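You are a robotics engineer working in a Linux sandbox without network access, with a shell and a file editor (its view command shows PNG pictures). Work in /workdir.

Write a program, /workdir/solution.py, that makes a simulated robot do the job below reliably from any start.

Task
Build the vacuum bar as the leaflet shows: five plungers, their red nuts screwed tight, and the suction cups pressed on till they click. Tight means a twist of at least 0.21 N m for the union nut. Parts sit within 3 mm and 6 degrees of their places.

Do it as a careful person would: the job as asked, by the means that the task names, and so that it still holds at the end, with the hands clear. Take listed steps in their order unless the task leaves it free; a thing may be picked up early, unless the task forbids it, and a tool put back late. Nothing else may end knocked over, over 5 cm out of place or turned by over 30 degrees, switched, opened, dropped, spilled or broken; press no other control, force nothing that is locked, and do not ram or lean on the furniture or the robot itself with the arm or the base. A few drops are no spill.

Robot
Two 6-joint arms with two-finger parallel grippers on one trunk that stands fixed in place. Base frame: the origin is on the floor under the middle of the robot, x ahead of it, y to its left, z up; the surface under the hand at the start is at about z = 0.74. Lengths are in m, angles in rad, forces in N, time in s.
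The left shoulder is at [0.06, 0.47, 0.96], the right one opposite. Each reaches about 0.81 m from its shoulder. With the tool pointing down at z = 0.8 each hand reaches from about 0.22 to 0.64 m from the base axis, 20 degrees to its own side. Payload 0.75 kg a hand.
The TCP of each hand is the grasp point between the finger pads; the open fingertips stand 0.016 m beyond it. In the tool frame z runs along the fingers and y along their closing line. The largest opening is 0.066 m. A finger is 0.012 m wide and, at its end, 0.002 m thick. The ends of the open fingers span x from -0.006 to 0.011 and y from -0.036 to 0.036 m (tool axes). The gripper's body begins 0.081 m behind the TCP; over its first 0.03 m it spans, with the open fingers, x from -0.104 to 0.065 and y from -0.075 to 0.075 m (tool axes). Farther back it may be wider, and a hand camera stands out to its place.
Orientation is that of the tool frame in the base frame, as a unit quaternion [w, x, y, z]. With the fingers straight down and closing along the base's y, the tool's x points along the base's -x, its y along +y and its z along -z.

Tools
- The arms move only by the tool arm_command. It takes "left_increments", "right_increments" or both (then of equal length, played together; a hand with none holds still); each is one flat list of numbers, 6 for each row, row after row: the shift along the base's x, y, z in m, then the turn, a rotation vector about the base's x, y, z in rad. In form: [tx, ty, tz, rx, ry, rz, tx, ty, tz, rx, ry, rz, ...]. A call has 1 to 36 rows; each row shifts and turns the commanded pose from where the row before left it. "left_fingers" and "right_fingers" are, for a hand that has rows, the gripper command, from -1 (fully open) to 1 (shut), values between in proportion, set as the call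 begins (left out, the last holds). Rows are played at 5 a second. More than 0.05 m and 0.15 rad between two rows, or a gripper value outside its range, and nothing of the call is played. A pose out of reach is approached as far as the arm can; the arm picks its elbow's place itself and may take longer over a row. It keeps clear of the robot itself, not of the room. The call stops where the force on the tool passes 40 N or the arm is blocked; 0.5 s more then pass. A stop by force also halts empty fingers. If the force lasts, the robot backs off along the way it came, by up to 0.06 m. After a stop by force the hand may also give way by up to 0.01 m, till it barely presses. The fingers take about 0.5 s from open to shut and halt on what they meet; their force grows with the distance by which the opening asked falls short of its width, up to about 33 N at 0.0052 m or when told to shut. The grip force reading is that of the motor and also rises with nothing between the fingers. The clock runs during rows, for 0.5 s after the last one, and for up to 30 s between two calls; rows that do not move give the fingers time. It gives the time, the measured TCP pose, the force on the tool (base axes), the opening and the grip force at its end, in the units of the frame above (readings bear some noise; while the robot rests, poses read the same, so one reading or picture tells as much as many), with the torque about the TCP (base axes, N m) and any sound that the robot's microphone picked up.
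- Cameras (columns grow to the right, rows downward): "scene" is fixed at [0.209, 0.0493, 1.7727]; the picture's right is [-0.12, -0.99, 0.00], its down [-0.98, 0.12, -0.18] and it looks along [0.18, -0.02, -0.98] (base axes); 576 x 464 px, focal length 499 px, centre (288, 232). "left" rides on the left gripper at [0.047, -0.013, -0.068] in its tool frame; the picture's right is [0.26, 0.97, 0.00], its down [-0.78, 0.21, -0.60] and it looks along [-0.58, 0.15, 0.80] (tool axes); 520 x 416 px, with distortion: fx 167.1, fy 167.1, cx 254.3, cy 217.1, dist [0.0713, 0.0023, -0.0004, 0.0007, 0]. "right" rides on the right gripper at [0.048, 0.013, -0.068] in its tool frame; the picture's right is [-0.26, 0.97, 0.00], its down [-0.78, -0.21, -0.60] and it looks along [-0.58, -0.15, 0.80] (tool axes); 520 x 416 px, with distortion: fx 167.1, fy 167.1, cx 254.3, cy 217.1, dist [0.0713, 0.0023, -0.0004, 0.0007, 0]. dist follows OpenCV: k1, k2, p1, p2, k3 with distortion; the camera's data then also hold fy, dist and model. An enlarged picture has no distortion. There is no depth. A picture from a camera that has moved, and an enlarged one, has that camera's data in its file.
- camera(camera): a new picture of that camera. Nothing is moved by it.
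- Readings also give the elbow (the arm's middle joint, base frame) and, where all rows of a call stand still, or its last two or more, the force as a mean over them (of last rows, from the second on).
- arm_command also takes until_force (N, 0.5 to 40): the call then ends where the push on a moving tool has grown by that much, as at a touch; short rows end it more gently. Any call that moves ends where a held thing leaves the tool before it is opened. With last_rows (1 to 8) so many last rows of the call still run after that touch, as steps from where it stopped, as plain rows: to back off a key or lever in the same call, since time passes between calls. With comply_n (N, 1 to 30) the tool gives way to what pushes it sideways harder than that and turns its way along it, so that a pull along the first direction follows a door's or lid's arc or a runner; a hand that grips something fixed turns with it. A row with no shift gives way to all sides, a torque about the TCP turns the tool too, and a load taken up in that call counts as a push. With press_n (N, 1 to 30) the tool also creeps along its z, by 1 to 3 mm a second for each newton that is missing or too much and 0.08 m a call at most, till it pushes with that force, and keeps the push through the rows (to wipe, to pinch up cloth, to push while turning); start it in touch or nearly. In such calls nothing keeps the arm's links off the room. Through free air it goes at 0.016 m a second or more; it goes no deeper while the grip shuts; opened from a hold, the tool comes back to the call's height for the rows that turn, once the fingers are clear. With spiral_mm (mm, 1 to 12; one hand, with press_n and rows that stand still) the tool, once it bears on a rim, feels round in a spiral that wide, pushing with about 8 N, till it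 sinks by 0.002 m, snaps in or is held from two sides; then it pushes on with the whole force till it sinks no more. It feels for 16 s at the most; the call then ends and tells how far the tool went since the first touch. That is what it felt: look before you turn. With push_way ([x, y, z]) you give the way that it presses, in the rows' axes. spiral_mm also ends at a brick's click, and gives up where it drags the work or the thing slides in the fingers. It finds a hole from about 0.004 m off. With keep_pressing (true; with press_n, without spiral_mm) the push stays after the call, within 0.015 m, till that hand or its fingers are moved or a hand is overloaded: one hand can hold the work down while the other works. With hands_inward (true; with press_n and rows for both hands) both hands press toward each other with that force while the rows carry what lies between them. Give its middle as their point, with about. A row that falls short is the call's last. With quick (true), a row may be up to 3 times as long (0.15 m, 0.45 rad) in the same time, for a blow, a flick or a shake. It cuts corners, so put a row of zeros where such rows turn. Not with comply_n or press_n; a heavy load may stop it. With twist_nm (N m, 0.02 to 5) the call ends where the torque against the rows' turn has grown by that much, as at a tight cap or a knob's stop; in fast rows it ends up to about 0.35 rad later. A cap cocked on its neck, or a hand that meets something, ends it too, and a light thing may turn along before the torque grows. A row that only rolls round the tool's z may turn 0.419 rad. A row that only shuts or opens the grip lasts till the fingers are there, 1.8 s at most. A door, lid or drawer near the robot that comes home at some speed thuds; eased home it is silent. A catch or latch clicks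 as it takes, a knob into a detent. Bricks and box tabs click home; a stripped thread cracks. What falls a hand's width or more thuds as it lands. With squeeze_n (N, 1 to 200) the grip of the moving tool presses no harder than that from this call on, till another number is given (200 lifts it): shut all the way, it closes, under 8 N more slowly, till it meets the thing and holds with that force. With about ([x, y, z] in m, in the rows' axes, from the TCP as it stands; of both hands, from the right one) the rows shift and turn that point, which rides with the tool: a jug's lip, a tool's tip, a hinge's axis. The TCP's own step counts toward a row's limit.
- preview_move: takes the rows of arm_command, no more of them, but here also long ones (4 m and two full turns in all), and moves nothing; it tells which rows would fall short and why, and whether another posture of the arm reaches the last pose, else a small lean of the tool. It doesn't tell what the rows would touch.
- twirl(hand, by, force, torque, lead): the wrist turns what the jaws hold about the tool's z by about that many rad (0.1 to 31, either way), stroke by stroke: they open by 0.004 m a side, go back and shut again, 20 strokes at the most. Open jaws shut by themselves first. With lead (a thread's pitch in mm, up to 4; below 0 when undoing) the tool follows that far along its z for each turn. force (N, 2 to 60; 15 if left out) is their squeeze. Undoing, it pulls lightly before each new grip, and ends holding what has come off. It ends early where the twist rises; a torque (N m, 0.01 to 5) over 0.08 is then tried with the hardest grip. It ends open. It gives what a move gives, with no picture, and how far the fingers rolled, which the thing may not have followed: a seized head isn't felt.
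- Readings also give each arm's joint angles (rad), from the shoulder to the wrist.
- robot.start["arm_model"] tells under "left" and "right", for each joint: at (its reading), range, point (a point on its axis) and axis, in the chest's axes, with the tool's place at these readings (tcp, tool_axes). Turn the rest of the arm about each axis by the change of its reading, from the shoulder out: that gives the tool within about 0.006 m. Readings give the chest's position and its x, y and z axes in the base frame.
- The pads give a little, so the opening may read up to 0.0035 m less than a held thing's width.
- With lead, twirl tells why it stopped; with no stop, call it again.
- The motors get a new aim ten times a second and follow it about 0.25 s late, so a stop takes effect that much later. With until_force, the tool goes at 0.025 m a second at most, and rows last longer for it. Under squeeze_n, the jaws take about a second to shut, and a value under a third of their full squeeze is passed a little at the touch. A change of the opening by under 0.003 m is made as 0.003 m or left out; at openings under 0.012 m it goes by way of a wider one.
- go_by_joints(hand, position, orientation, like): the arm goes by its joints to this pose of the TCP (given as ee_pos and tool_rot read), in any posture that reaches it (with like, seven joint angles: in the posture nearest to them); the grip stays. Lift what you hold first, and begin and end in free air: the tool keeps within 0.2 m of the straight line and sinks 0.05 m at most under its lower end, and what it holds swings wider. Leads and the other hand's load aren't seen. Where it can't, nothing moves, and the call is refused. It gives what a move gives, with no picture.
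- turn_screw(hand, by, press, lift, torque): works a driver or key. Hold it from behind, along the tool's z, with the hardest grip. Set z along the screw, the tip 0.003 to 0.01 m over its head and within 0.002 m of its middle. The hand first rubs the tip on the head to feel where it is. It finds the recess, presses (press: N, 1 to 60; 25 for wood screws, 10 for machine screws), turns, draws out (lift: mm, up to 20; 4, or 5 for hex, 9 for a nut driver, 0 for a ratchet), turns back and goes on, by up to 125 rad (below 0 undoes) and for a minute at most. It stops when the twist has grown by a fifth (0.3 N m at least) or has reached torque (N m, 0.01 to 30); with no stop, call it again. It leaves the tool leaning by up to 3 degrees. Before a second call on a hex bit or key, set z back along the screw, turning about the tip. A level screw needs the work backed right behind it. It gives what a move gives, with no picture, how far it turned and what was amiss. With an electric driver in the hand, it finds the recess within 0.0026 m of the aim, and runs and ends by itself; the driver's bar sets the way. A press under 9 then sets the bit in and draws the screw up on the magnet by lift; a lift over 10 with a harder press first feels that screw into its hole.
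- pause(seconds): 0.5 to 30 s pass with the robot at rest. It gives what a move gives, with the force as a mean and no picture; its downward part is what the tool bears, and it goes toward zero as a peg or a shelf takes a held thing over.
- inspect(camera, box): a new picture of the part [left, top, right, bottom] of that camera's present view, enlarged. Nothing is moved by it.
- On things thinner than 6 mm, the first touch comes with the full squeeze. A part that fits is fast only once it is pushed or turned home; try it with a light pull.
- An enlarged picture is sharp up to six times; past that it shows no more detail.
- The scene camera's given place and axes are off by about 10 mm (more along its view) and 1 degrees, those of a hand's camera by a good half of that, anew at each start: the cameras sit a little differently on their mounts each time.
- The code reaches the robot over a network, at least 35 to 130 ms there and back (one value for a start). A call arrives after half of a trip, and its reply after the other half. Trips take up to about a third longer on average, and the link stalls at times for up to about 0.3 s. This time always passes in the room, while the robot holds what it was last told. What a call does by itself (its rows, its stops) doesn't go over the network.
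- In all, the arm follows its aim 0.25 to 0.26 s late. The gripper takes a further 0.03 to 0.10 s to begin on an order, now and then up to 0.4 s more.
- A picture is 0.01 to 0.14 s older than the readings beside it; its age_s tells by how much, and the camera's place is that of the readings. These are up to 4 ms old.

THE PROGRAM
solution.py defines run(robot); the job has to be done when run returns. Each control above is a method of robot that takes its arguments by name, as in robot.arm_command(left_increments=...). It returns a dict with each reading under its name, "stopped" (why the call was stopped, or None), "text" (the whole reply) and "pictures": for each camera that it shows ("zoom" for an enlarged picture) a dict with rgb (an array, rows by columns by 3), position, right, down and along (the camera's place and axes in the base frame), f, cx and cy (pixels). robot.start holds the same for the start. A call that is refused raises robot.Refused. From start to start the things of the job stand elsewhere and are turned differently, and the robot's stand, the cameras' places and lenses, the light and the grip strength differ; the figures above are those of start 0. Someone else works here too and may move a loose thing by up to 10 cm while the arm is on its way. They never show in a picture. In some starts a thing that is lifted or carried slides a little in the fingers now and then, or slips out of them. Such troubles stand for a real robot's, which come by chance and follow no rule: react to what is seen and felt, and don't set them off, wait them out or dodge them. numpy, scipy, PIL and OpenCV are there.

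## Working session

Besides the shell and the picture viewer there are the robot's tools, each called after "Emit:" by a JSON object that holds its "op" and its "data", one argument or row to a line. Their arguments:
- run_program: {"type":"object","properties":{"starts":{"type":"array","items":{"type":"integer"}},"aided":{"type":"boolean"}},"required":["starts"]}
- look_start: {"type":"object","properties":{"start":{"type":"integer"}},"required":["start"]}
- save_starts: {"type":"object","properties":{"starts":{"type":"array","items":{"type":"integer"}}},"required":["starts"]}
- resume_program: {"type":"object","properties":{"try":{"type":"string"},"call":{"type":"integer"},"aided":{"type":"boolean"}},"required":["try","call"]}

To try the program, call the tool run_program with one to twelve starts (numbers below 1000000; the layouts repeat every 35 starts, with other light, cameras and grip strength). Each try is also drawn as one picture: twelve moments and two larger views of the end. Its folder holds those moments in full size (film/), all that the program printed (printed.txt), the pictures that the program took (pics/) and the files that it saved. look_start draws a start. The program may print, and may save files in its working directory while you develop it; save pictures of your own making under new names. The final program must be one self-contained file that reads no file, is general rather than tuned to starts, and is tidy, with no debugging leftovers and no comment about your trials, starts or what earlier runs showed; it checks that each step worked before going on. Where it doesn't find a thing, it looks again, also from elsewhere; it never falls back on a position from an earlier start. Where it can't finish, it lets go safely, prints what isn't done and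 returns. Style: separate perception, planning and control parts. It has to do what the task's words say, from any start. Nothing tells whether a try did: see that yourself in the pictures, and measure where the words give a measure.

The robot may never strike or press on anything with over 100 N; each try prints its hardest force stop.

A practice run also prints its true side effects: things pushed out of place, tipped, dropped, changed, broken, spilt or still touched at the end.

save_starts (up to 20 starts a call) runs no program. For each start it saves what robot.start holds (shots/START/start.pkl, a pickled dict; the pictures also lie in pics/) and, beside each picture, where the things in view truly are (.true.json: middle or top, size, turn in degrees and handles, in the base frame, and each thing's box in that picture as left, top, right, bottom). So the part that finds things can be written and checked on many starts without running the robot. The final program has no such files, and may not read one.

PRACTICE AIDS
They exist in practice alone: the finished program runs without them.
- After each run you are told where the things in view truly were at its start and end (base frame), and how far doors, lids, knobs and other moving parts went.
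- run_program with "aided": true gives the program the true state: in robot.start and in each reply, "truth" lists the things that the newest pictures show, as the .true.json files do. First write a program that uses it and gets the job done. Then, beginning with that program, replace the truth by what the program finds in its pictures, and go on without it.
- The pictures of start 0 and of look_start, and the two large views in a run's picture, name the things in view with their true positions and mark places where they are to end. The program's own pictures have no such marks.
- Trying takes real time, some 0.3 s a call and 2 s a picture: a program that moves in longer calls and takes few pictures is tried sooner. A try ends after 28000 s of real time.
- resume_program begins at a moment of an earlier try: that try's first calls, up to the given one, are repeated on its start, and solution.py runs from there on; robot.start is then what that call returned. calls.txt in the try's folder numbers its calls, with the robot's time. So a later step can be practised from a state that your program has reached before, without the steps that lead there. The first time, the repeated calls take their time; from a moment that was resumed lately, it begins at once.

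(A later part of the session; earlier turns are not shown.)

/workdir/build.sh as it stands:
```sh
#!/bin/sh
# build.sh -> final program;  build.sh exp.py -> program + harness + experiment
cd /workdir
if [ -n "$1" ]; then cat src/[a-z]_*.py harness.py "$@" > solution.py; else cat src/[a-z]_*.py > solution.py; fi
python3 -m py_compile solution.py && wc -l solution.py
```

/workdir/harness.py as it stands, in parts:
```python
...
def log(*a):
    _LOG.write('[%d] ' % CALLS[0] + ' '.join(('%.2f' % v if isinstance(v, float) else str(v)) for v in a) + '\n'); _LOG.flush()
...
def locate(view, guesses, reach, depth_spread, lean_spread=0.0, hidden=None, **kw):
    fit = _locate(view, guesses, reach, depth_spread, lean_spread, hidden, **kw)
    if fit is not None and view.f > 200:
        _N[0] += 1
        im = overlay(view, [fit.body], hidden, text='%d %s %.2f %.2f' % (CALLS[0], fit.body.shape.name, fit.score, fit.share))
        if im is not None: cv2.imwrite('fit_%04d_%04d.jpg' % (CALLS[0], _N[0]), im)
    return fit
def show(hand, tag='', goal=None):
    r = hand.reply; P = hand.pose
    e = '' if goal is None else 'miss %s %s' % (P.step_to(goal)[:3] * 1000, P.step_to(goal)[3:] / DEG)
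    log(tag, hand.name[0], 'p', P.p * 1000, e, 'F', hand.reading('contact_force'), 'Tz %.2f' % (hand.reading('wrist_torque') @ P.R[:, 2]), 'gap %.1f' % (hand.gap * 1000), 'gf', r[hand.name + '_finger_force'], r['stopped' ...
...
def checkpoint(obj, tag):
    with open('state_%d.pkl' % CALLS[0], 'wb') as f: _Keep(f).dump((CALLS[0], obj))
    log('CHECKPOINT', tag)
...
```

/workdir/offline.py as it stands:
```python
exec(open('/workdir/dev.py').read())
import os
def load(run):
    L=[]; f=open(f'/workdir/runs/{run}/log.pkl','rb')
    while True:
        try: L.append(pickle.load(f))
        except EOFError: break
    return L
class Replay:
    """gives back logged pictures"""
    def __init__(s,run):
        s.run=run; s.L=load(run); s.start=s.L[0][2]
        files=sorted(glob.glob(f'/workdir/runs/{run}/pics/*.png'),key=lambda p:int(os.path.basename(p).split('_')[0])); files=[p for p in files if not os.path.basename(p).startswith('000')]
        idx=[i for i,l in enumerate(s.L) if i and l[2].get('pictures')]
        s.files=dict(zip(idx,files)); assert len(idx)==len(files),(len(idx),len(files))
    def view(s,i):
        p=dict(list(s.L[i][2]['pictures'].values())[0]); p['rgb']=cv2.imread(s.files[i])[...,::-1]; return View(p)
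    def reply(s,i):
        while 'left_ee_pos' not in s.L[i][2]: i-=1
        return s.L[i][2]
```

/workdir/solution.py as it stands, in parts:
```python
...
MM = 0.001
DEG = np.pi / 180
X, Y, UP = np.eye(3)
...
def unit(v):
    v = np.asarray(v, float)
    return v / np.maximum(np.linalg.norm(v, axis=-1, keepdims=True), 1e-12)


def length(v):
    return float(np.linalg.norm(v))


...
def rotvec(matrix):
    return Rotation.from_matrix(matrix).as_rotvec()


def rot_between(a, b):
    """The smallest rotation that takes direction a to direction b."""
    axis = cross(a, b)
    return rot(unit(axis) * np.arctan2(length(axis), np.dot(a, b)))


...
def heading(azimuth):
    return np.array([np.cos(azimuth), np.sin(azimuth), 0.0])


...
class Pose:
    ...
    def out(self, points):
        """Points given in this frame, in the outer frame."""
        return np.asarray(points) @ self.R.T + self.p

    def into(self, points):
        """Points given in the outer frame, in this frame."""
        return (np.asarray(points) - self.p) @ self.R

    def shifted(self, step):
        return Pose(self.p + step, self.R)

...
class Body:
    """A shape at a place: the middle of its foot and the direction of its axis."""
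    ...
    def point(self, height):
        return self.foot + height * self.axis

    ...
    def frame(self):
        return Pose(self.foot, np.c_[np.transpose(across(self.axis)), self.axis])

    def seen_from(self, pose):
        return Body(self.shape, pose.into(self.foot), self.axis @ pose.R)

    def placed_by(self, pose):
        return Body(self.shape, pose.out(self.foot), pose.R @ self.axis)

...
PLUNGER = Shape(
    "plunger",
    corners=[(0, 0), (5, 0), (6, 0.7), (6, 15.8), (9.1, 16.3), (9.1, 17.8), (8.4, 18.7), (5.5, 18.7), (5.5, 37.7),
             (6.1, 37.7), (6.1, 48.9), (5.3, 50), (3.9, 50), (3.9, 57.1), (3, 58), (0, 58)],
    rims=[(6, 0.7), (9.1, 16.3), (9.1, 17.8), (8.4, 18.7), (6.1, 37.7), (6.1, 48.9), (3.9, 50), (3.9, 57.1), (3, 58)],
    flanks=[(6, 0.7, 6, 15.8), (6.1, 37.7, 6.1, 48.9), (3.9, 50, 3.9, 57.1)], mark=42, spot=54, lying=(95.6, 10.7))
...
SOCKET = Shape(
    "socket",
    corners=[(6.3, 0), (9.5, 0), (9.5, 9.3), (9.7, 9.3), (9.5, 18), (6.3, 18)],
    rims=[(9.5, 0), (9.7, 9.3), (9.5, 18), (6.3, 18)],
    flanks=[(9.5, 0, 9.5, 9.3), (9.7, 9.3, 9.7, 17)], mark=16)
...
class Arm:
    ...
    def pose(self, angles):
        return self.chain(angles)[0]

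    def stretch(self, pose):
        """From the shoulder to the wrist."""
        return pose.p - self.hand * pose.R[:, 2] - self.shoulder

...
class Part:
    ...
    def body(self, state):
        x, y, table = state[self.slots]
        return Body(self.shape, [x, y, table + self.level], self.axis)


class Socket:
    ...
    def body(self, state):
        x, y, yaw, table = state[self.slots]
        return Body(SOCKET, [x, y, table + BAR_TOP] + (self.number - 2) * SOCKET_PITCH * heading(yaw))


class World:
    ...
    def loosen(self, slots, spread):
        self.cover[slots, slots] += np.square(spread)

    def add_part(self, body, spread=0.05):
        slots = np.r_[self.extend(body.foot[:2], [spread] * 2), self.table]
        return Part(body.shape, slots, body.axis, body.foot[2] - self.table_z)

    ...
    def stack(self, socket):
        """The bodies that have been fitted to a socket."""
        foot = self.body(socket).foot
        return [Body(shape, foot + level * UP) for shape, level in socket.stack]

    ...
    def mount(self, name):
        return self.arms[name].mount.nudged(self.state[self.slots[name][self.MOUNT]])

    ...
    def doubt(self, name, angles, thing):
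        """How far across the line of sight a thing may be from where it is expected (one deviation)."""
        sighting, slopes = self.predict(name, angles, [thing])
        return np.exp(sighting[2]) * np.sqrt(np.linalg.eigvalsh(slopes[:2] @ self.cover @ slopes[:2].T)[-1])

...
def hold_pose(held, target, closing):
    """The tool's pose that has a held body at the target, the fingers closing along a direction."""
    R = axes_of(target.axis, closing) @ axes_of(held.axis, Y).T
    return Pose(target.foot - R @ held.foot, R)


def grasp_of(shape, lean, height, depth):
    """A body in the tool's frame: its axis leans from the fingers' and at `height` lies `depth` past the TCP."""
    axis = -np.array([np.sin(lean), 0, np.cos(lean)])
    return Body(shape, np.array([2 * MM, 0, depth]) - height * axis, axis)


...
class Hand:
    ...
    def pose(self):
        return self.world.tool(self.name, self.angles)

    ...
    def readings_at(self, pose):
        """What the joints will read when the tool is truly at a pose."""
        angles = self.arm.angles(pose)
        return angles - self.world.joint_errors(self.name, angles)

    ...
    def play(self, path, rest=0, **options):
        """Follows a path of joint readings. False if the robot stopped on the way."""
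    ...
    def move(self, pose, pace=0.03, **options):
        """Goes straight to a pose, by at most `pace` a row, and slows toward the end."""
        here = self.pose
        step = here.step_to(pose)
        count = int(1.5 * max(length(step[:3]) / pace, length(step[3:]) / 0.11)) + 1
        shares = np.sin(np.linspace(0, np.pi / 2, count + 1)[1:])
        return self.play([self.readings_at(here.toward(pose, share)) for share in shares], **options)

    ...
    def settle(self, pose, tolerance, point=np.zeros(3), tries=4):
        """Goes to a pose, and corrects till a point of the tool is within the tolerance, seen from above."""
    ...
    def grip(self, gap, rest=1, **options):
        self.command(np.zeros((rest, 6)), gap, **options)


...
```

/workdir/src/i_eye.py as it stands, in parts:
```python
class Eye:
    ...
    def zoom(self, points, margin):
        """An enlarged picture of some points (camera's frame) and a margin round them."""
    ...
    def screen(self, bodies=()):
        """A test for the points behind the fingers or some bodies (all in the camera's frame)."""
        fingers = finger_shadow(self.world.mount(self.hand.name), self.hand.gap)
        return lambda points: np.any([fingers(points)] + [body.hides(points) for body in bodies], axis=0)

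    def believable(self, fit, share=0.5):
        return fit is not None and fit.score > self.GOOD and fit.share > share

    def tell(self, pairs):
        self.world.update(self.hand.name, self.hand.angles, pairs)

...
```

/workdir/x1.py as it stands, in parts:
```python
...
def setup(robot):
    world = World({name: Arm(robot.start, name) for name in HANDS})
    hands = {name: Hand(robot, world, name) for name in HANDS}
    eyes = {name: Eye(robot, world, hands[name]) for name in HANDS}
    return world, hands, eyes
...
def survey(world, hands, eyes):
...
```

```bash
cd /workdir
cat >> src/i_eye.py <<'E'
E
python3 - <<'E'
s=open('/workdir/src/i_eye.py').read()
s=s.rstrip('\n')+'''

    def close_up(self, guess, reach, depth_spread, lean_spread=0.0, blockers=(), view=None):
        """Fits a body (camera's frame) in an enlarged picture."""
        view = view or self.zoom([guess.foot, guess.point(guess.shape.height)], guess.shape.radius + reach)
        return locate(view, [guess], reach, depth_spread, lean_spread, self.screen(blockers))

    def in_hand(self):
        """What the fingers hold, in the camera's frame."""
        return [self.hand.held.seen_from(self.world.mount(self.hand.name))] if self.hand.held else []

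    def sight(self, thing, blockers=(), share=0.4):
        """Measures a known thing closely. False if it isn't where it should be."""
        world, camera = self.world, self.hand.camera
        guess = world.body(thing).seen_from(camera)
        reach = np.clip(3 * world.doubt(self.hand.name, self.hand.angles, thing), 3 * MM, 12 * MM)
        blockers = self.in_hand() + [body.seen_from(camera) for body in blockers]
        fit = self.close_up(guess, reach, 2 * MM, blockers=blockers)
        if not self.believable(fit, share):
            return False
        self.tell([(thing, fit)])
        return True

    def sight_held(self):
        """Measures how the held part sits in the fingers. False if it isn't seen there."""
        fit = self.close_up(self.in_hand()[0], 4 * MM, 1.5 * MM, 3 * DEG)
        if not self.believable(fit, 0.25):
            return False
        self.hand.held = fit.body.placed_by(self.world.mount(self.hand.name))
        return True


'''
open('/workdir/src/i_eye.py','w').write(s)
E
cat > x3.py <<'E'
def nearest(world, shape, xy):
    return min((p for p in world.loose if p.shape is shape), key=lambda p: length(world.body(p).foot[:2] - xy))
def radial(hand, p): return np.arctan2(*(p - hand.arm.shoulder)[1::-1])
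def lift(hand, z=0.95):
    P = hand.pose; G = P.shifted((z - P.p[2]) * UP); s = hand.arm.stretch(G)
    if length(s) > 0.59: G = G.shifted(-unit(s * [1, 1, 0]) * (length(s) - 0.59) * 1.05)
    hand.move(G)
def over(hand, goal, z=0.95):
    G = goal.shifted((z - goal.p[2]) * UP); s = hand.arm.stretch(G)
    if length(s) > 0.59: G = G.shifted(-unit(s * [1, 1, 0]) * (length(s) - 0.59) * 1.05)
    hand.play([hand.readings_at(G)]); hand.move(goal)
def heldinfo(hand, tag, ref):
    b = hand.held; log(tag, 'held dfoot', (b.foot - ref.foot) * 1000, 'dmark', (b.mark - ref.mark) * 1000, 'lean', rotvec(rot_between(ref.axis, b.axis)) / DEG)
def pick(hand, eye, part, grasp, az, gap=0.04, **kw):
    world = hand.world
    G = lambda: hold_pose(grasp, world.body(part), heading(az + np.pi / 2))
    hand.grip(gap)
    over(hand, G().shifted(0.05 * UP)); show(hand, 'hover', G().shifted(0.05 * UP))
    b = world.body(part).foot; world.loosen(part.slots[:2], [0.001] * 2)
    log('sight', eye.sight(part), (world.body(part).foot - b) * 1000)
    hand.move(G().shifted(0.004 * UP)); show(hand, 'near', G().shifted(0.004 * UP))
    b = world.body(part).foot; log('sight', eye.sight(part), (world.body(part).foot - b) * 1000)
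    hand.settle(G(), 0.0008); show(hand, 'at', G())
    hand.grip(0, rest=3, **kw); show(hand, 'shut', G())
    hand.held = world.body(part).seen_from(hand.pose); heldinfo(hand, 'by pose', grasp)
    log(eye.sight_held()); heldinfo(hand, 'on table', grasp)
    world.loose.remove(part)
    lift(hand); show(hand, 'lifted')
    log(eye.sight_held()); heldinfo(hand, 'lifted', grasp)
def insert(hand, eye, socket, az, grasp):
    world = hand.world
    G = lambda h: hold_pose(hand.held, Body(PLUNGER, world.body(socket).point(SOCKET.height + h)), heading(az + np.pi / 2))
    over(hand, G(0.02)); show(hand, 'hover', G(0.02)); world.loosen(world.bar[:2], [0.001] * 2)
    for h in (0.02, 0.004):
        hand.settle(G(h), 0.0006 if h < 0.01 else 0.003, hand.held.foot); show(hand, 'h', G(h))
        b = world.body(socket).foot; log('sight', eye.sight(socket), (world.body(socket).foot - b) * 1000, eye.sight_held()); heldinfo(hand, 'held', grasp)
        log('tip off', (hand.pose.out(hand.held.foot) - world.body(socket).point(SOCKET.height)) * 1000)
    for h in (0.001, -0.003, -0.008, -0.013, -0.017, -0.019):
        hand.move(G(h), 0.003); show(hand, 'down %.0f' % (h * 1000), G(h))
        off = hand.pose.out(hand.held.foot) - world.body(socket).point(SOCKET.height); log('tip off', off * 1000)
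        if h in (-0.003, -0.019): eye.zoom([hand.camera.into(world.body(socket).point(0.025))], 0.03)
        if off[2] - h > 0.004: break
    hand.grip(0.035, rest=3); hand.held = None; show(hand, 'open')
    socket.stack.append((PLUNGER, 0.00175))
    p = world.add_part(world.stack(socket)[0], 0.0015); b = world.body(p).foot
    log('stack', eye.sight(p, [world.body(socket)]), (world.body(p).foot - b) * 1000)
    lift(hand)
@guarded
def run(robot):
    world, hands, eyes = setup(robot)
    survey(world, hands, eyes)
    checkpoint((world, hands, eyes), 'survey')
    hand, eye = hands['left'], eyes['left']
    for xy, k, lean in (((0.349, 0.181), 4, 0), ((0.3, 0.062), 2, 35), ((0.38, 0.322), 3, 20)):
        part = nearest(world, PLUNGER, xy); grasp = grasp_of(PLUNGER, lean * DEG, 0.043, 0.008 if lean else 0.003)
        pick(hand, eye, part, grasp, radial(hand, world.body(part).foot))
        checkpoint((world, hands, eyes), 'picked')
        insert(hand, eye, world.sockets[k], radial(hand, world.body(world.sockets[k]).foot), grasp)
        checkpoint((world, hands, eyes), 'inserted')
E
./build.sh x1.py x3.py
```

```text
1272 solution.py
```

Emit:
{"op": "run_program", "data": {
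  "starts": [0],
  "aided": true
}}

```text
start 0: the program ran to its end; ended at 161 s after 167 calls; force stops 0; side effects: none; picture: runs/010_start0/film.png
truly, at the start (base frame, m): vacuum bar middle [0.444, 0.015, 0.773], turned -87.0 degrees; spring plunger middle [0.3, 0.062, 0.769], turned -174.0 degrees; spring plunger middle [0.621, 0.224, 0.769], turned -70.0 degrees; spring plunger middle [0.38, 0.322, 0.769], turned 131.0 degrees; spring plunger middle [0.669, 0.234, 0.769], turned 10.0 degrees; spring plunger middle [0.349, 0.181, 0.769], turned 105.0 degrees; union nut middle [0.28, 0.189, 0.747], turned 119.0 degrees; suction cup middle [0.535, -0.317, 0.752], turned 138.0 degrees; union nut middle [0.371, -0.33, 0.747], turned 79.0 degrees; suction cup middle [0.289, -0.184, 0.752], turned -104.0 degrees; union nut middle [0.34, -0.065, 0.747], turned 23.0 degrees; suction cup middle [0.574, -0.185, 0.752], turned 173.0 degrees; union nut middle [0.314, -0.236, 0.747], turned 9.0 degrees; suction cup middle [0.571, 0.03, 0.752], turned -174.0 degrees; union nut middle [0.276, -0.333, 0.747], turned -157.0 degrees; suction cup middle [0.551, -0.102, 0.752], turned 20.0 degrees
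truly, at the end (base frame, m): vacuum bar middle [0.444, 0.015, 0.773], turned -87.0 degrees; spring plunger middle [0.444, 0.015, 0.819], turned -163.0 degrees; spring plunger middle [0.621, 0.224, 0.769], turned -70.0 degrees; spring plunger middle [0.44, 0.085, 0.819], turned 111.0 degrees; spring plunger middle [0.669, 0.234, 0.769], turned 10.0 degrees; spring plunger middle [0.436, 0.155, 0.819], turned 110.0 degrees; union nut middle [0.28, 0.189, 0.747], turned 119.0 degrees; suction cup middle [0.535, -0.317, 0.752], turned 138.0 degrees; union nut middle [0.371, -0.33, 0.747], turned 79.0 degrees; suction cup middle [0.289, -0.184, 0.752], turned -104.0 degrees; union nut middle [0.34, -0.065, 0.747], turned 23.0 degrees; suction cup middle [0.574, -0.185, 0.752], turned 173.0 degrees; union nut middle [0.314, -0.236, 0.747], turned 9.0 degrees; suction cup middle [0.571, 0.03, 0.752], turned -174.0 degrees; union nut middle [0.276, -0.333, 0.747], turned -157.0 degrees; suction cup middle [0.551, -0.102, 0.752], turned 20.0 degrees
```

```bash
cd /workdir && sed -n '/CHECKPOINT survey/,$p' runs/010_start0/out.txt | cut -c1-190
```

```text
[71] CHECKPOINT survey
[74] hover l p [354.2 178.8 836.0] miss [1.4 -1.1 -0.3] [0.1 -0.2 -0.1] F [0.5 -1.2 3.1] Tz 0.02 gap 40.0 gf 0.10  t=69.0
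[75] sight True [-1.0 -1.1 -0.1]
[76] near l p [355.1 179.0 790.6] miss [-0.4 -2.4 -1.0] [-0.0 -0.0 -0.1] F [0.8 -0.2 2.4] Tz -0.05 gap 40.0 gf 0.00  t=70.5
[77] sight True [0.0 -0.0 -0.0]
[81] at l p [354.9 175.6 785.8] miss [-0.1 0.9 -0.3] [0.2 -0.0 -0.3] F [2.8 -2.5 -0.3] Tz 0.04 gap 40.0 gf 0.00  t=74.1
[82] shut l p [354.7 175.4 785.8] miss [0.1 1.1 -0.3] [0.2 -0.1 -0.2] F [2.7 -1.9 -0.5] Tz 0.03 gap 10.4 gf 33.40  t=75.6
[82] by pose held dfoot [0.8 1.0 0.2] dmark [0.7 0.9 0.2] lean [-0.2 0.1 0.0]
[83] True
[83] on table held dfoot [-0.2 0.7 0.8] dmark [-0.1 0.1 0.8] lean [-0.9 -0.1 0.0]
[84] lifted l p [356.7 175.6 944.6]  F [1.5 -0.9 -5.2] Tz 0.00 gap 10.4 gf 33.10  t=78.2
[85] True
[85] lifted held dfoot [-0.2 0.7 1.0] dmark [-0.2 0.1 1.0] lean [-0.8 -0.0 0.0]
[85] CHECKPOINT picked
[87] hover l p [442.2 150.0 875.1] miss [0.5 1.9 -2.6] [0.1 -0.2 0.1] F [0.2 -0.3 3.7] Tz 0.02 gap 10.4 gf 32.80  t=81.3
[87] h l p [442.2 150.0 875.1] miss [0.5 1.9 -2.6] [0.1 -0.2 0.1] F [0.2 -0.3 3.7] Tz 0.02 gap 10.4 gf 32.80  t=81.3
[89] sight True [-0.5 -0.4 -0.0] True
[89] held held dfoot [-0.2 0.6 1.0] dmark [-0.2 0.1 1.0] lean [-0.7 0.0 0.0]
[89] tip off [-0.0 -1.4 22.6]
[90] h l p [442.0 151.3 856.7] miss [0.2 0.2 -0.1] [-0.2 0.3 0.2] F [0.3 -1.1 2.4] Tz -0.02 gap 10.4 gf 33.40  t=82.5
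[92] sight True [-0.2 -0.1 0.0] True
[92] held held dfoot [-0.2 0.6 1.1] dmark [-0.3 0.1 1.1] lean [-0.7 0.1 0.0]
[92] tip off [0.4 0.1 4.2]
[93] down 1 l p [440.5 151.2 853.3] miss [1.5 0.2 0.3] [-0.0 -0.1 0.2] F [-1.4 1.0 1.2] Tz 0.06 gap 10.4 gf 32.90  t=83.9
[93] tip off [-1.6 -0.2 0.7]
[94] down -3 l p [442.3 151.1 849.5] miss [-0.3 0.3 0.2] [0.0 0.4 0.2] F [0.5 -2.2 4.0] Tz 0.02 gap 10.4 gf 32.70  t=85.0
[94] tip off [0.7 -0.3 -3.2]
[96] down -8 l p [442.4 151.0 843.2] miss [-0.4 0.5 1.5] [0.2 0.2 -0.2] F [-2.0 1.9 1.0] Tz 0.00 gap 10.4 gf 32.90  t=86.3
[96] tip off [0.6 -0.7 -9.5]
[97] down -13 l p [442.9 151.0 838.8] miss [-0.9 0.4 0.9] [0.3 0.4 0.1] F [3.4 -2.5 3.1] Tz -0.07 gap 10.4 gf 33.00  t=87.4
[97] tip off [1.3 -0.6 -13.9]
[98] down -17 l p [442.6 151.3 836.3] miss [-0.6 0.1 -0.7] [0.1 0.2 0.1] F [-2.8 2.3 2.5] Tz 0.00 gap 10.4 gf 33.10  t=88.4
[98] tip off [0.8 -0.2 -16.4]
[99] down -19 l p [442.4 151.4 834.6] miss [-0.5 0.0 -0.9] [0.0 0.1 0.1] F [0.0 1.3 7.8] Tz 0.01 gap 10.4 gf 32.90  t=89.5
[99] tip off [0.5 -0.0 -18.1]
[101] open l p [441.2 151.2 830.8]  F [0.3 0.6 3.9] Tz 0.07 gap 34.6 gf 0.10  t=91.0
[102] stack True [-0.3 0.4 -0.0]
[103] CHECKPOINT inserted
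[106] hover l p [300.7 66.4 843.0] miss [1.6 -2.9 -2.7] [0.3 0.4 0.1] F [1.9 -0.9 3.8] Tz -0.08 gap 39.4 gf 0.20  t=98.6
[107] sight True [0.1 -0.6 -0.0]
[108] near l p [301.4 62.7 793.8] miss [1.0 0.2 0.4] [-0.4 -0.1 0.2] F [-2.3 5.5 3.8] Tz -0.02 gap 39.4 gf 0.10  t=100.1
[109] sight True [-0.1 -0.1 -0.0]
[113] at l p [301.3 63.0 788.8] miss [1.0 -0.1 1.4] [-0.2 0.2 0.4] F [2.0 -4.2 -4.1] Tz -0.06 gap 39.4 gf 0.00  t=107.8 left hand out of reach, approached as far as the arm can=row 1 (row 1:
[114] shut l p [300.9 63.7 788.2] miss [1.4 -0.8 2.0] [-0.2 -0.0 0.2] F [1.9 -4.2 -0.1] Tz -0.08 gap 10.4 gf 33.30  t=109.3
[114] by pose held dfoot [-2.5 0.7 -0.7] dmark [-2.4 0.8 -0.8] lean [0.1 -0.2 -0.1]
[115] True
[115] on table held dfoot [-3.3 0.3 -0.5] dmark [-3.0 0.2 -0.7] lean [-0.1 -0.6 0.1]
[116] lifted l p [301.7 65.9 947.3]  F [1.1 -1.0 -5.1] Tz 0.02 gap 10.4 gf 33.60  t=114.9
[117] True
[117] lifted held dfoot [-3.4 0.3 -0.4] dmark [-3.0 0.2 -0.7] lean [-0.1 -0.6 0.1]
[117] CHECKPOINT picked
[119] hover l p [441.8 14.5 875.1] miss [1.9 1.8 -1.1] [0.5 0.2 0.1] F [1.0 -0.8 3.3] Tz -0.06 gap 10.4 gf 33.30  t=117.9
[119] h l p [441.8 14.5 875.1] miss [1.9 1.8 -1.1] [0.5 0.2 0.1] F [1.0 -0.8 3.3] Tz -0.06 gap 10.4 gf 33.30  t=117.9
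[121] sight True [-0.0 0.3 0.0] True
[121] held held dfoot [-3.3 0.2 -0.4] dmark [-3.0 0.2 -0.7] lean [-0.0 -0.5 0.0]
[121] tip off [-1.7 -2.7 21.4]
[125] h l p [442.8 16.7 857.1] miss [0.9 -0.0 0.9] [-0.1 -0.4 0.0] F [0.7 -0.3 -2.3] Tz -0.00 gap 10.4 gf 33.20  t=121.7
[127] sight True [-0.1 -0.2 -0.0] True
[127] held held dfoot [-3.2 0.3 -0.4] dmark [-3.0 0.2 -0.6] lean [-0.1 -0.3 0.0]
[127] tip off [-1.1 0.6 2.8]
[128] down 1 l p [445.0 15.3 858.3] miss [-1.5 1.3 -3.2] [0.4 0.3 -0.2] F [1.4 -1.1 3.4] Tz -0.04 gap 10.4 gf 33.00  t=123.0
[128] tip off [1.8 -1.6 4.3]
[129] down -3 l p [443.5 16.4 851.7] miss [0.0 0.2 -0.7] [0.5 -0.0 -0.3] F [1.7 -2.4 4.0] Tz 0.10 gap 10.4 gf 32.80  t=124.4
[129] tip off [-0.0 -0.6 -2.3]
[131] down -8 l p [444.1 15.4 846.9] miss [-0.6 1.2 -0.8] [-0.0 0.5 0.3] F [-1.1 1.3 2.6] Tz 0.07 gap 10.4 gf 32.90  t=125.8
[131] tip off [1.0 -1.1 -7.1]
[132] down -13 l p [443.9 16.3 841.9] miss [-0.5 0.3 -0.8] [0.2 0.2 0.0] F [2.6 -1.8 3.6] Tz 0.02 gap 10.4 gf 33.00  t=127.0
[132] tip off [0.6 -0.4 -12.1]
[133] down -17 l p [444.2 16.3 837.7] miss [-0.7 0.3 -0.7] [0.4 0.3 -0.2] F [3.9 -4.0 3.2] Tz -0.05 gap 10.4 gf 32.50  t=128.2
[133] tip off [0.9 -0.6 -16.3]
[134] down -19 l p [443.6 15.7 837.0] miss [-0.1 0.8 -2.0] [0.3 0.2 -0.2] F [-2.4 5.5 6.4] Tz -0.03 gap 10.4 gf 32.90  t=129.3
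[134] tip off [0.3 -1.1 -17.0]
[136] open l p [439.8 14.4 832.5]  F [-1.8 1.9 2.7] Tz 0.07 gap 35.5 gf 0.10  t=130.9
[137] stack True [-0.1 -0.9 -0.0]
[138] CHECKPOINT inserted
[141] hover l p [382.6 319.2 840.3] miss [2.7 2.2 0.4] [0.1 -0.0 0.5] F [0.4 0.1 4.1] Tz 0.06 gap 40.5 gf 0.00  t=138.3
[142] sight True [-0.5 -0.8 -0.0]
[143] near l p [383.5 319.9 794.7] miss [1.3 0.6 -0.0] [-0.3 -0.4 0.2] F [1.5 0.0 3.0] Tz -0.06 gap 40.5 gf 0.00  t=139.7
[144] sight True [-0.1 -0.1 -0.1]
[145] at l p [384.5 320.8 790.2] miss [0.3 -0.4 0.3] [0.1 0.3 -0.1] F [1.2 -1.1 3.2] Tz 0.06 gap 40.5 gf 0.00  t=140.7
[146] shut l p [384.4 321.0 789.9] miss [0.4 -0.6 0.7] [0.2 0.2 -0.4] F [-1.9 0.5 3.6] Tz -0.06 gap 10.4 gf 33.60  t=142.2
[146] by pose held dfoot [-0.6 -0.3 -0.5] dmark [-0.7 -0.3 -0.5] lean [-0.1 0.2 0.0]
[147] True
[147] on table held dfoot [-1.5 -0.1 0.3] dmark [-1.5 0.2 0.3] lean [0.4 -0.0 -0.1]
[148] lifted l p [385.1 320.8 948.6]  F [1.2 -0.7 -4.6] Tz 0.04 gap 10.4 gf 33.40  t=144.8
[149] True
[149] lifted held dfoot [-1.5 -0.1 0.2] dmark [-1.5 0.2 0.2] lean [0.3 -0.1 -0.1]
[149] CHECKPOINT picked
[151] hover l p [440.6 85.7 875.6] miss [1.4 -1.1 0.7] [0.3 0.0 -0.3] F [0.1 0.2 3.3] Tz -0.05 gap 10.4 gf 32.70  t=148.9
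[151] h l p [440.6 85.7 875.6] miss [1.4 -1.1 0.7] [0.3 0.0 -0.3] F [0.1 0.2 3.3] Tz -0.05 gap 10.4 gf 32.70  t=148.9
[153] sight True [0.0 -0.5 0.0] True
[153] held held dfoot [-1.5 0.0 0.3] dmark [-1.5 0.2 0.3] lean [0.2 0.0 -0.1]
[153] tip off [-1.4 1.5 19.2]
[154] h l p [441.6 84.6 860.8] miss [0.5 -0.4 -0.5] [0.1 -0.0 -0.3] F [0.8 -1.1 2.3] Tz -0.03 gap 10.4 gf 32.90  t=150.1
[156] sight True [-0.2 0.2 0.0] True
[156] held held dfoot [-1.5 0.0 0.4] dmark [-1.6 0.2 0.4] lean [0.3 0.2 -0.1]
[156] tip off [-0.1 0.0 4.7]
[157] down 1 l p [441.8 84.7 855.8] miss [-0.2 -0.3 1.6] [-0.3 -0.1 0.2] F [1.0 -1.1 2.4] Tz -0.07 gap 10.4 gf 32.80  t=151.5
[157] tip off [0.0 0.6 -0.6]
[158] down -3 l p [442.5 84.0 852.6] miss [-0.9 0.5 0.8] [-0.0 0.2 0.3] F [1.8 -2.2 3.2] Tz 0.06 gap 10.4 gf 33.10  t=152.5
[158] tip off [1.0 -0.4 -3.8]
[160] down -8 l p [442.0 84.1 847.9] miss [-0.3 0.3 0.5] [0.3 0.3 0.1] F [3.4 -2.5 3.0] Tz 0.09 gap 10.4 gf 32.90  t=153.9
[160] tip off [0.5 -0.6 -8.5]
[161] down -13 l p [442.5 84.5 843.9] miss [-0.8 -0.1 -0.5] [0.0 0.3 0.1] F [-0.6 0.0 2.2] Tz -0.07 gap 10.4 gf 32.80  t=155.2
[161] tip off [1.0 0.1 -12.5]
[162] down -17 l p [442.2 84.2 839.9] miss [-0.5 0.3 -0.5] [0.4 0.4 -0.1] F [3.3 -2.1 4.4] Tz 0.07 gap 10.4 gf 33.00  t=156.4
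[162] tip off [0.9 -0.6 -16.4]
[163] down -19 l p [441.9 84.6 839.0] miss [-0.2 -0.1 -1.6] [0.4 0.1 -0.2] F [-3.5 4.3 4.5] Tz 0.04 gap 10.4 gf 33.20  t=157.4
[163] tip off [0.4 -0.2 -17.4]
[165] open l p [439.6 86.0 834.0]  F [-2.6 2.3 1.0] Tz -0.01 gap 35.5 gf 0.10  t=159.0
[166] stack True [0.3 -0.1 -0.0]
[167] CHECKPOINT inserted
```

```bash
cd /workdir && ls -la . src runs && wc -l src/*.py *.py
```

```text
.:
total 200
drwxr-xr-x  9 agent agent  4096 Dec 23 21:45 .
drwxr-xr-x 22 root  root   4096 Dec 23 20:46 ..
drwxr-xr-x  2 agent agent  4096 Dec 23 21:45 __pycache__
-rw-r--r--  1 agent agent  2487 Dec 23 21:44 an_bundle.py
-rw-r--r--  1 agent agent  1904 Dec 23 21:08 an_cal.py
-rw-r--r--  1 agent agent  1638 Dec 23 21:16 an_dims.py
-rw-r--r--  1 agent agent  3355 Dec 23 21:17 an_dims2.py
-rw-r--r--  1 agent agent  3934 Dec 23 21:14 an_finger.py
-rw-r--r--  1 agent agent  1565 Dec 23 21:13 an_hand.py
-rw-r--r--  1 agent agent  2769 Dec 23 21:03 an_pose.py
-rw-r--r--  1 agent agent   786 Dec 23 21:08 an_rect.py
-rwxr-xr-x  1 agent agent   270 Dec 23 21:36 build.sh
-rw-r--r--  1 agent agent   801 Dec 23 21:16 dev.py
-rw-r--r--  1 agent agent  1055 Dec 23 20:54 e1.py
-rw-r--r--  1 agent agent   776 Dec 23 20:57 e2.py
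-rw-r--r--  1 agent agent  1707 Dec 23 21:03 e3.py
-rw-r--r--  1 agent agent   887 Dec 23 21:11 e4.py
-rw-r--r--  1 agent agent  1041 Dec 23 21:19 e5.py
-rw-r--r--  1 agent agent  2641 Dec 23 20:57 explib.py
-rw-r--r--  1 agent agent  3797 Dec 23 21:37 harness.py
-rw-r--r--  1 agent agent  1226 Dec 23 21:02 kin.py
-rw-r--r--  1 agent agent   821 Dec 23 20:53 mont.py
-rw-r--r--  1 agent agent   922 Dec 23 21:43 offline.py
drwxr-xr-x  2 agent agent  4096 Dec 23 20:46 pics
-rwxr-xr-x  1 agent agent    91 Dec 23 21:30 py
drwxr-xr-x 17 agent agent  4096 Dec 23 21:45 runs
drwxr-xr-x 22 agent agent  4096 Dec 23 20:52 shots
-rw-r--r--  1 agent agent 62756 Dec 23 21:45 solution.py
drwxr-xr-x  2 agent agent  4096 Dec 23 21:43 src
drwxr-xr-x  3 agent agent  4096 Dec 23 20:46 start0
drwxr-xr-x  2 agent agent  4096 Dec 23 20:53 tmp
-rw-r--r--  1 agent agent  2050 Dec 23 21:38 x1.py
-rw-r--r--  1 agent agent  1265 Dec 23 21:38 x2.py
-rw-r--r--  1 agent agent  3840 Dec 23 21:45 x3.py

runs:
total 76
drwxr-xr-x 17 agent agent  4096 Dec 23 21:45 .
drwxr-xr-x  9 agent agent  4096 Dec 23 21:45 ..
drwxr-xr-x  4 agent agent  4096 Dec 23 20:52 002_start0
drwxr-xr-x  4 agent agent  4096 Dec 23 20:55 003_start0
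drwxr-xr-x  4 agent agent  4096 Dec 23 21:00 004_start0
drwxr-xr-x  4 agent agent  4096 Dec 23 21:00 004_start12
drwxr-xr-x  4 agent agent  4096 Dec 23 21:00 004_start4
drwxr-xr-x  4 agent agent  4096 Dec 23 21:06 005_start0
drwxr-xr-x  4 agent agent  4096 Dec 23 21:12 006_start4
drwxr-xr-x  4 agent agent  4096 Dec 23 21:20 007_start0
drwxr-xr-x  4 agent agent  4096 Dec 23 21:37 008_start0
drwxr-xr-x  4 agent agent  4096 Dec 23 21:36 008_start3
drwxr-xr-x  4 agent agent  4096 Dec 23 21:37 008_start4
drwxr-xr-x  4 agent agent  4096 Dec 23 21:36 008_start9
drwxr-xr-x  4 agent agent 12288 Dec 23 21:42 009_start0
drwxr-xr-x  4 agent agent  4096 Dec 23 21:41 009_start3
drwxr-xr-x  4 agent agent  4096 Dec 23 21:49 010_start0

src:
total 84
drwxr-xr-x 2 agent agent 4096 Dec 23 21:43 .
drwxr-xr-x 9 agent agent 4096 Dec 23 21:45 ..
-rw-r--r-- 1 agent agent 3410 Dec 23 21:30 a_base.py
-rw-r--r-- 1 agent agent 3362 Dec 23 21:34 b_view.py
-rw-r--r-- 1 agent agent 4618 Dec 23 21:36 c_shapes.py
-rw-r--r-- 1 agent agent 1326 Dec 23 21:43 d_dims.py
-rw-r--r-- 1 agent agent 9286 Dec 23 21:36 e_fit.py
-rw-r--r-- 1 agent agent 5566 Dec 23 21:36 f_detect.py
-rw-r--r-- 1 agent agent 3475 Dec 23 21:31 g_arm.py
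-rw-r--r-- 1 agent agent 8834 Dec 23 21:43 h_world.py
-rw-r--r-- 1 agent agent 7860 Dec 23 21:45 i_eye.py
-rw-r--r-- 1 agent agent  882 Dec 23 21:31 k_plan.py
-rw-r--r-- 1 agent agent 4450 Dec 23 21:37 m_control.py
   124 src/a_base.py
    66 src/b_view.py
    97 src/c_shapes.py
    27 src/d_dims.py
   177 src/e_fit.py
   107 src/f_detect.py
    62 src/g_arm.py
   187 src/h_world.py
   146 src/i_eye.py
    21 src/k_plan.py
   103 src/m_control.py
    35 an_bundle.py
    30 an_cal.py
    21 an_dims.py
    41 an_dims2.py
    63 an_finger.py
    27 an_hand.py
    45 an_pose.py
    13 an_rect.py
    12 dev.py
    23 e1.py
    19 e2.py
    34 e3.py
    21 e4.py
    22 e5.py
    50 explib.py
    64 harness.py
    27 kin.py
    14 mont.py
    20 offline.py
  1272 solution.py
    32 x1.py
    23 x2.py
    59 x3.py
  3084 total
```

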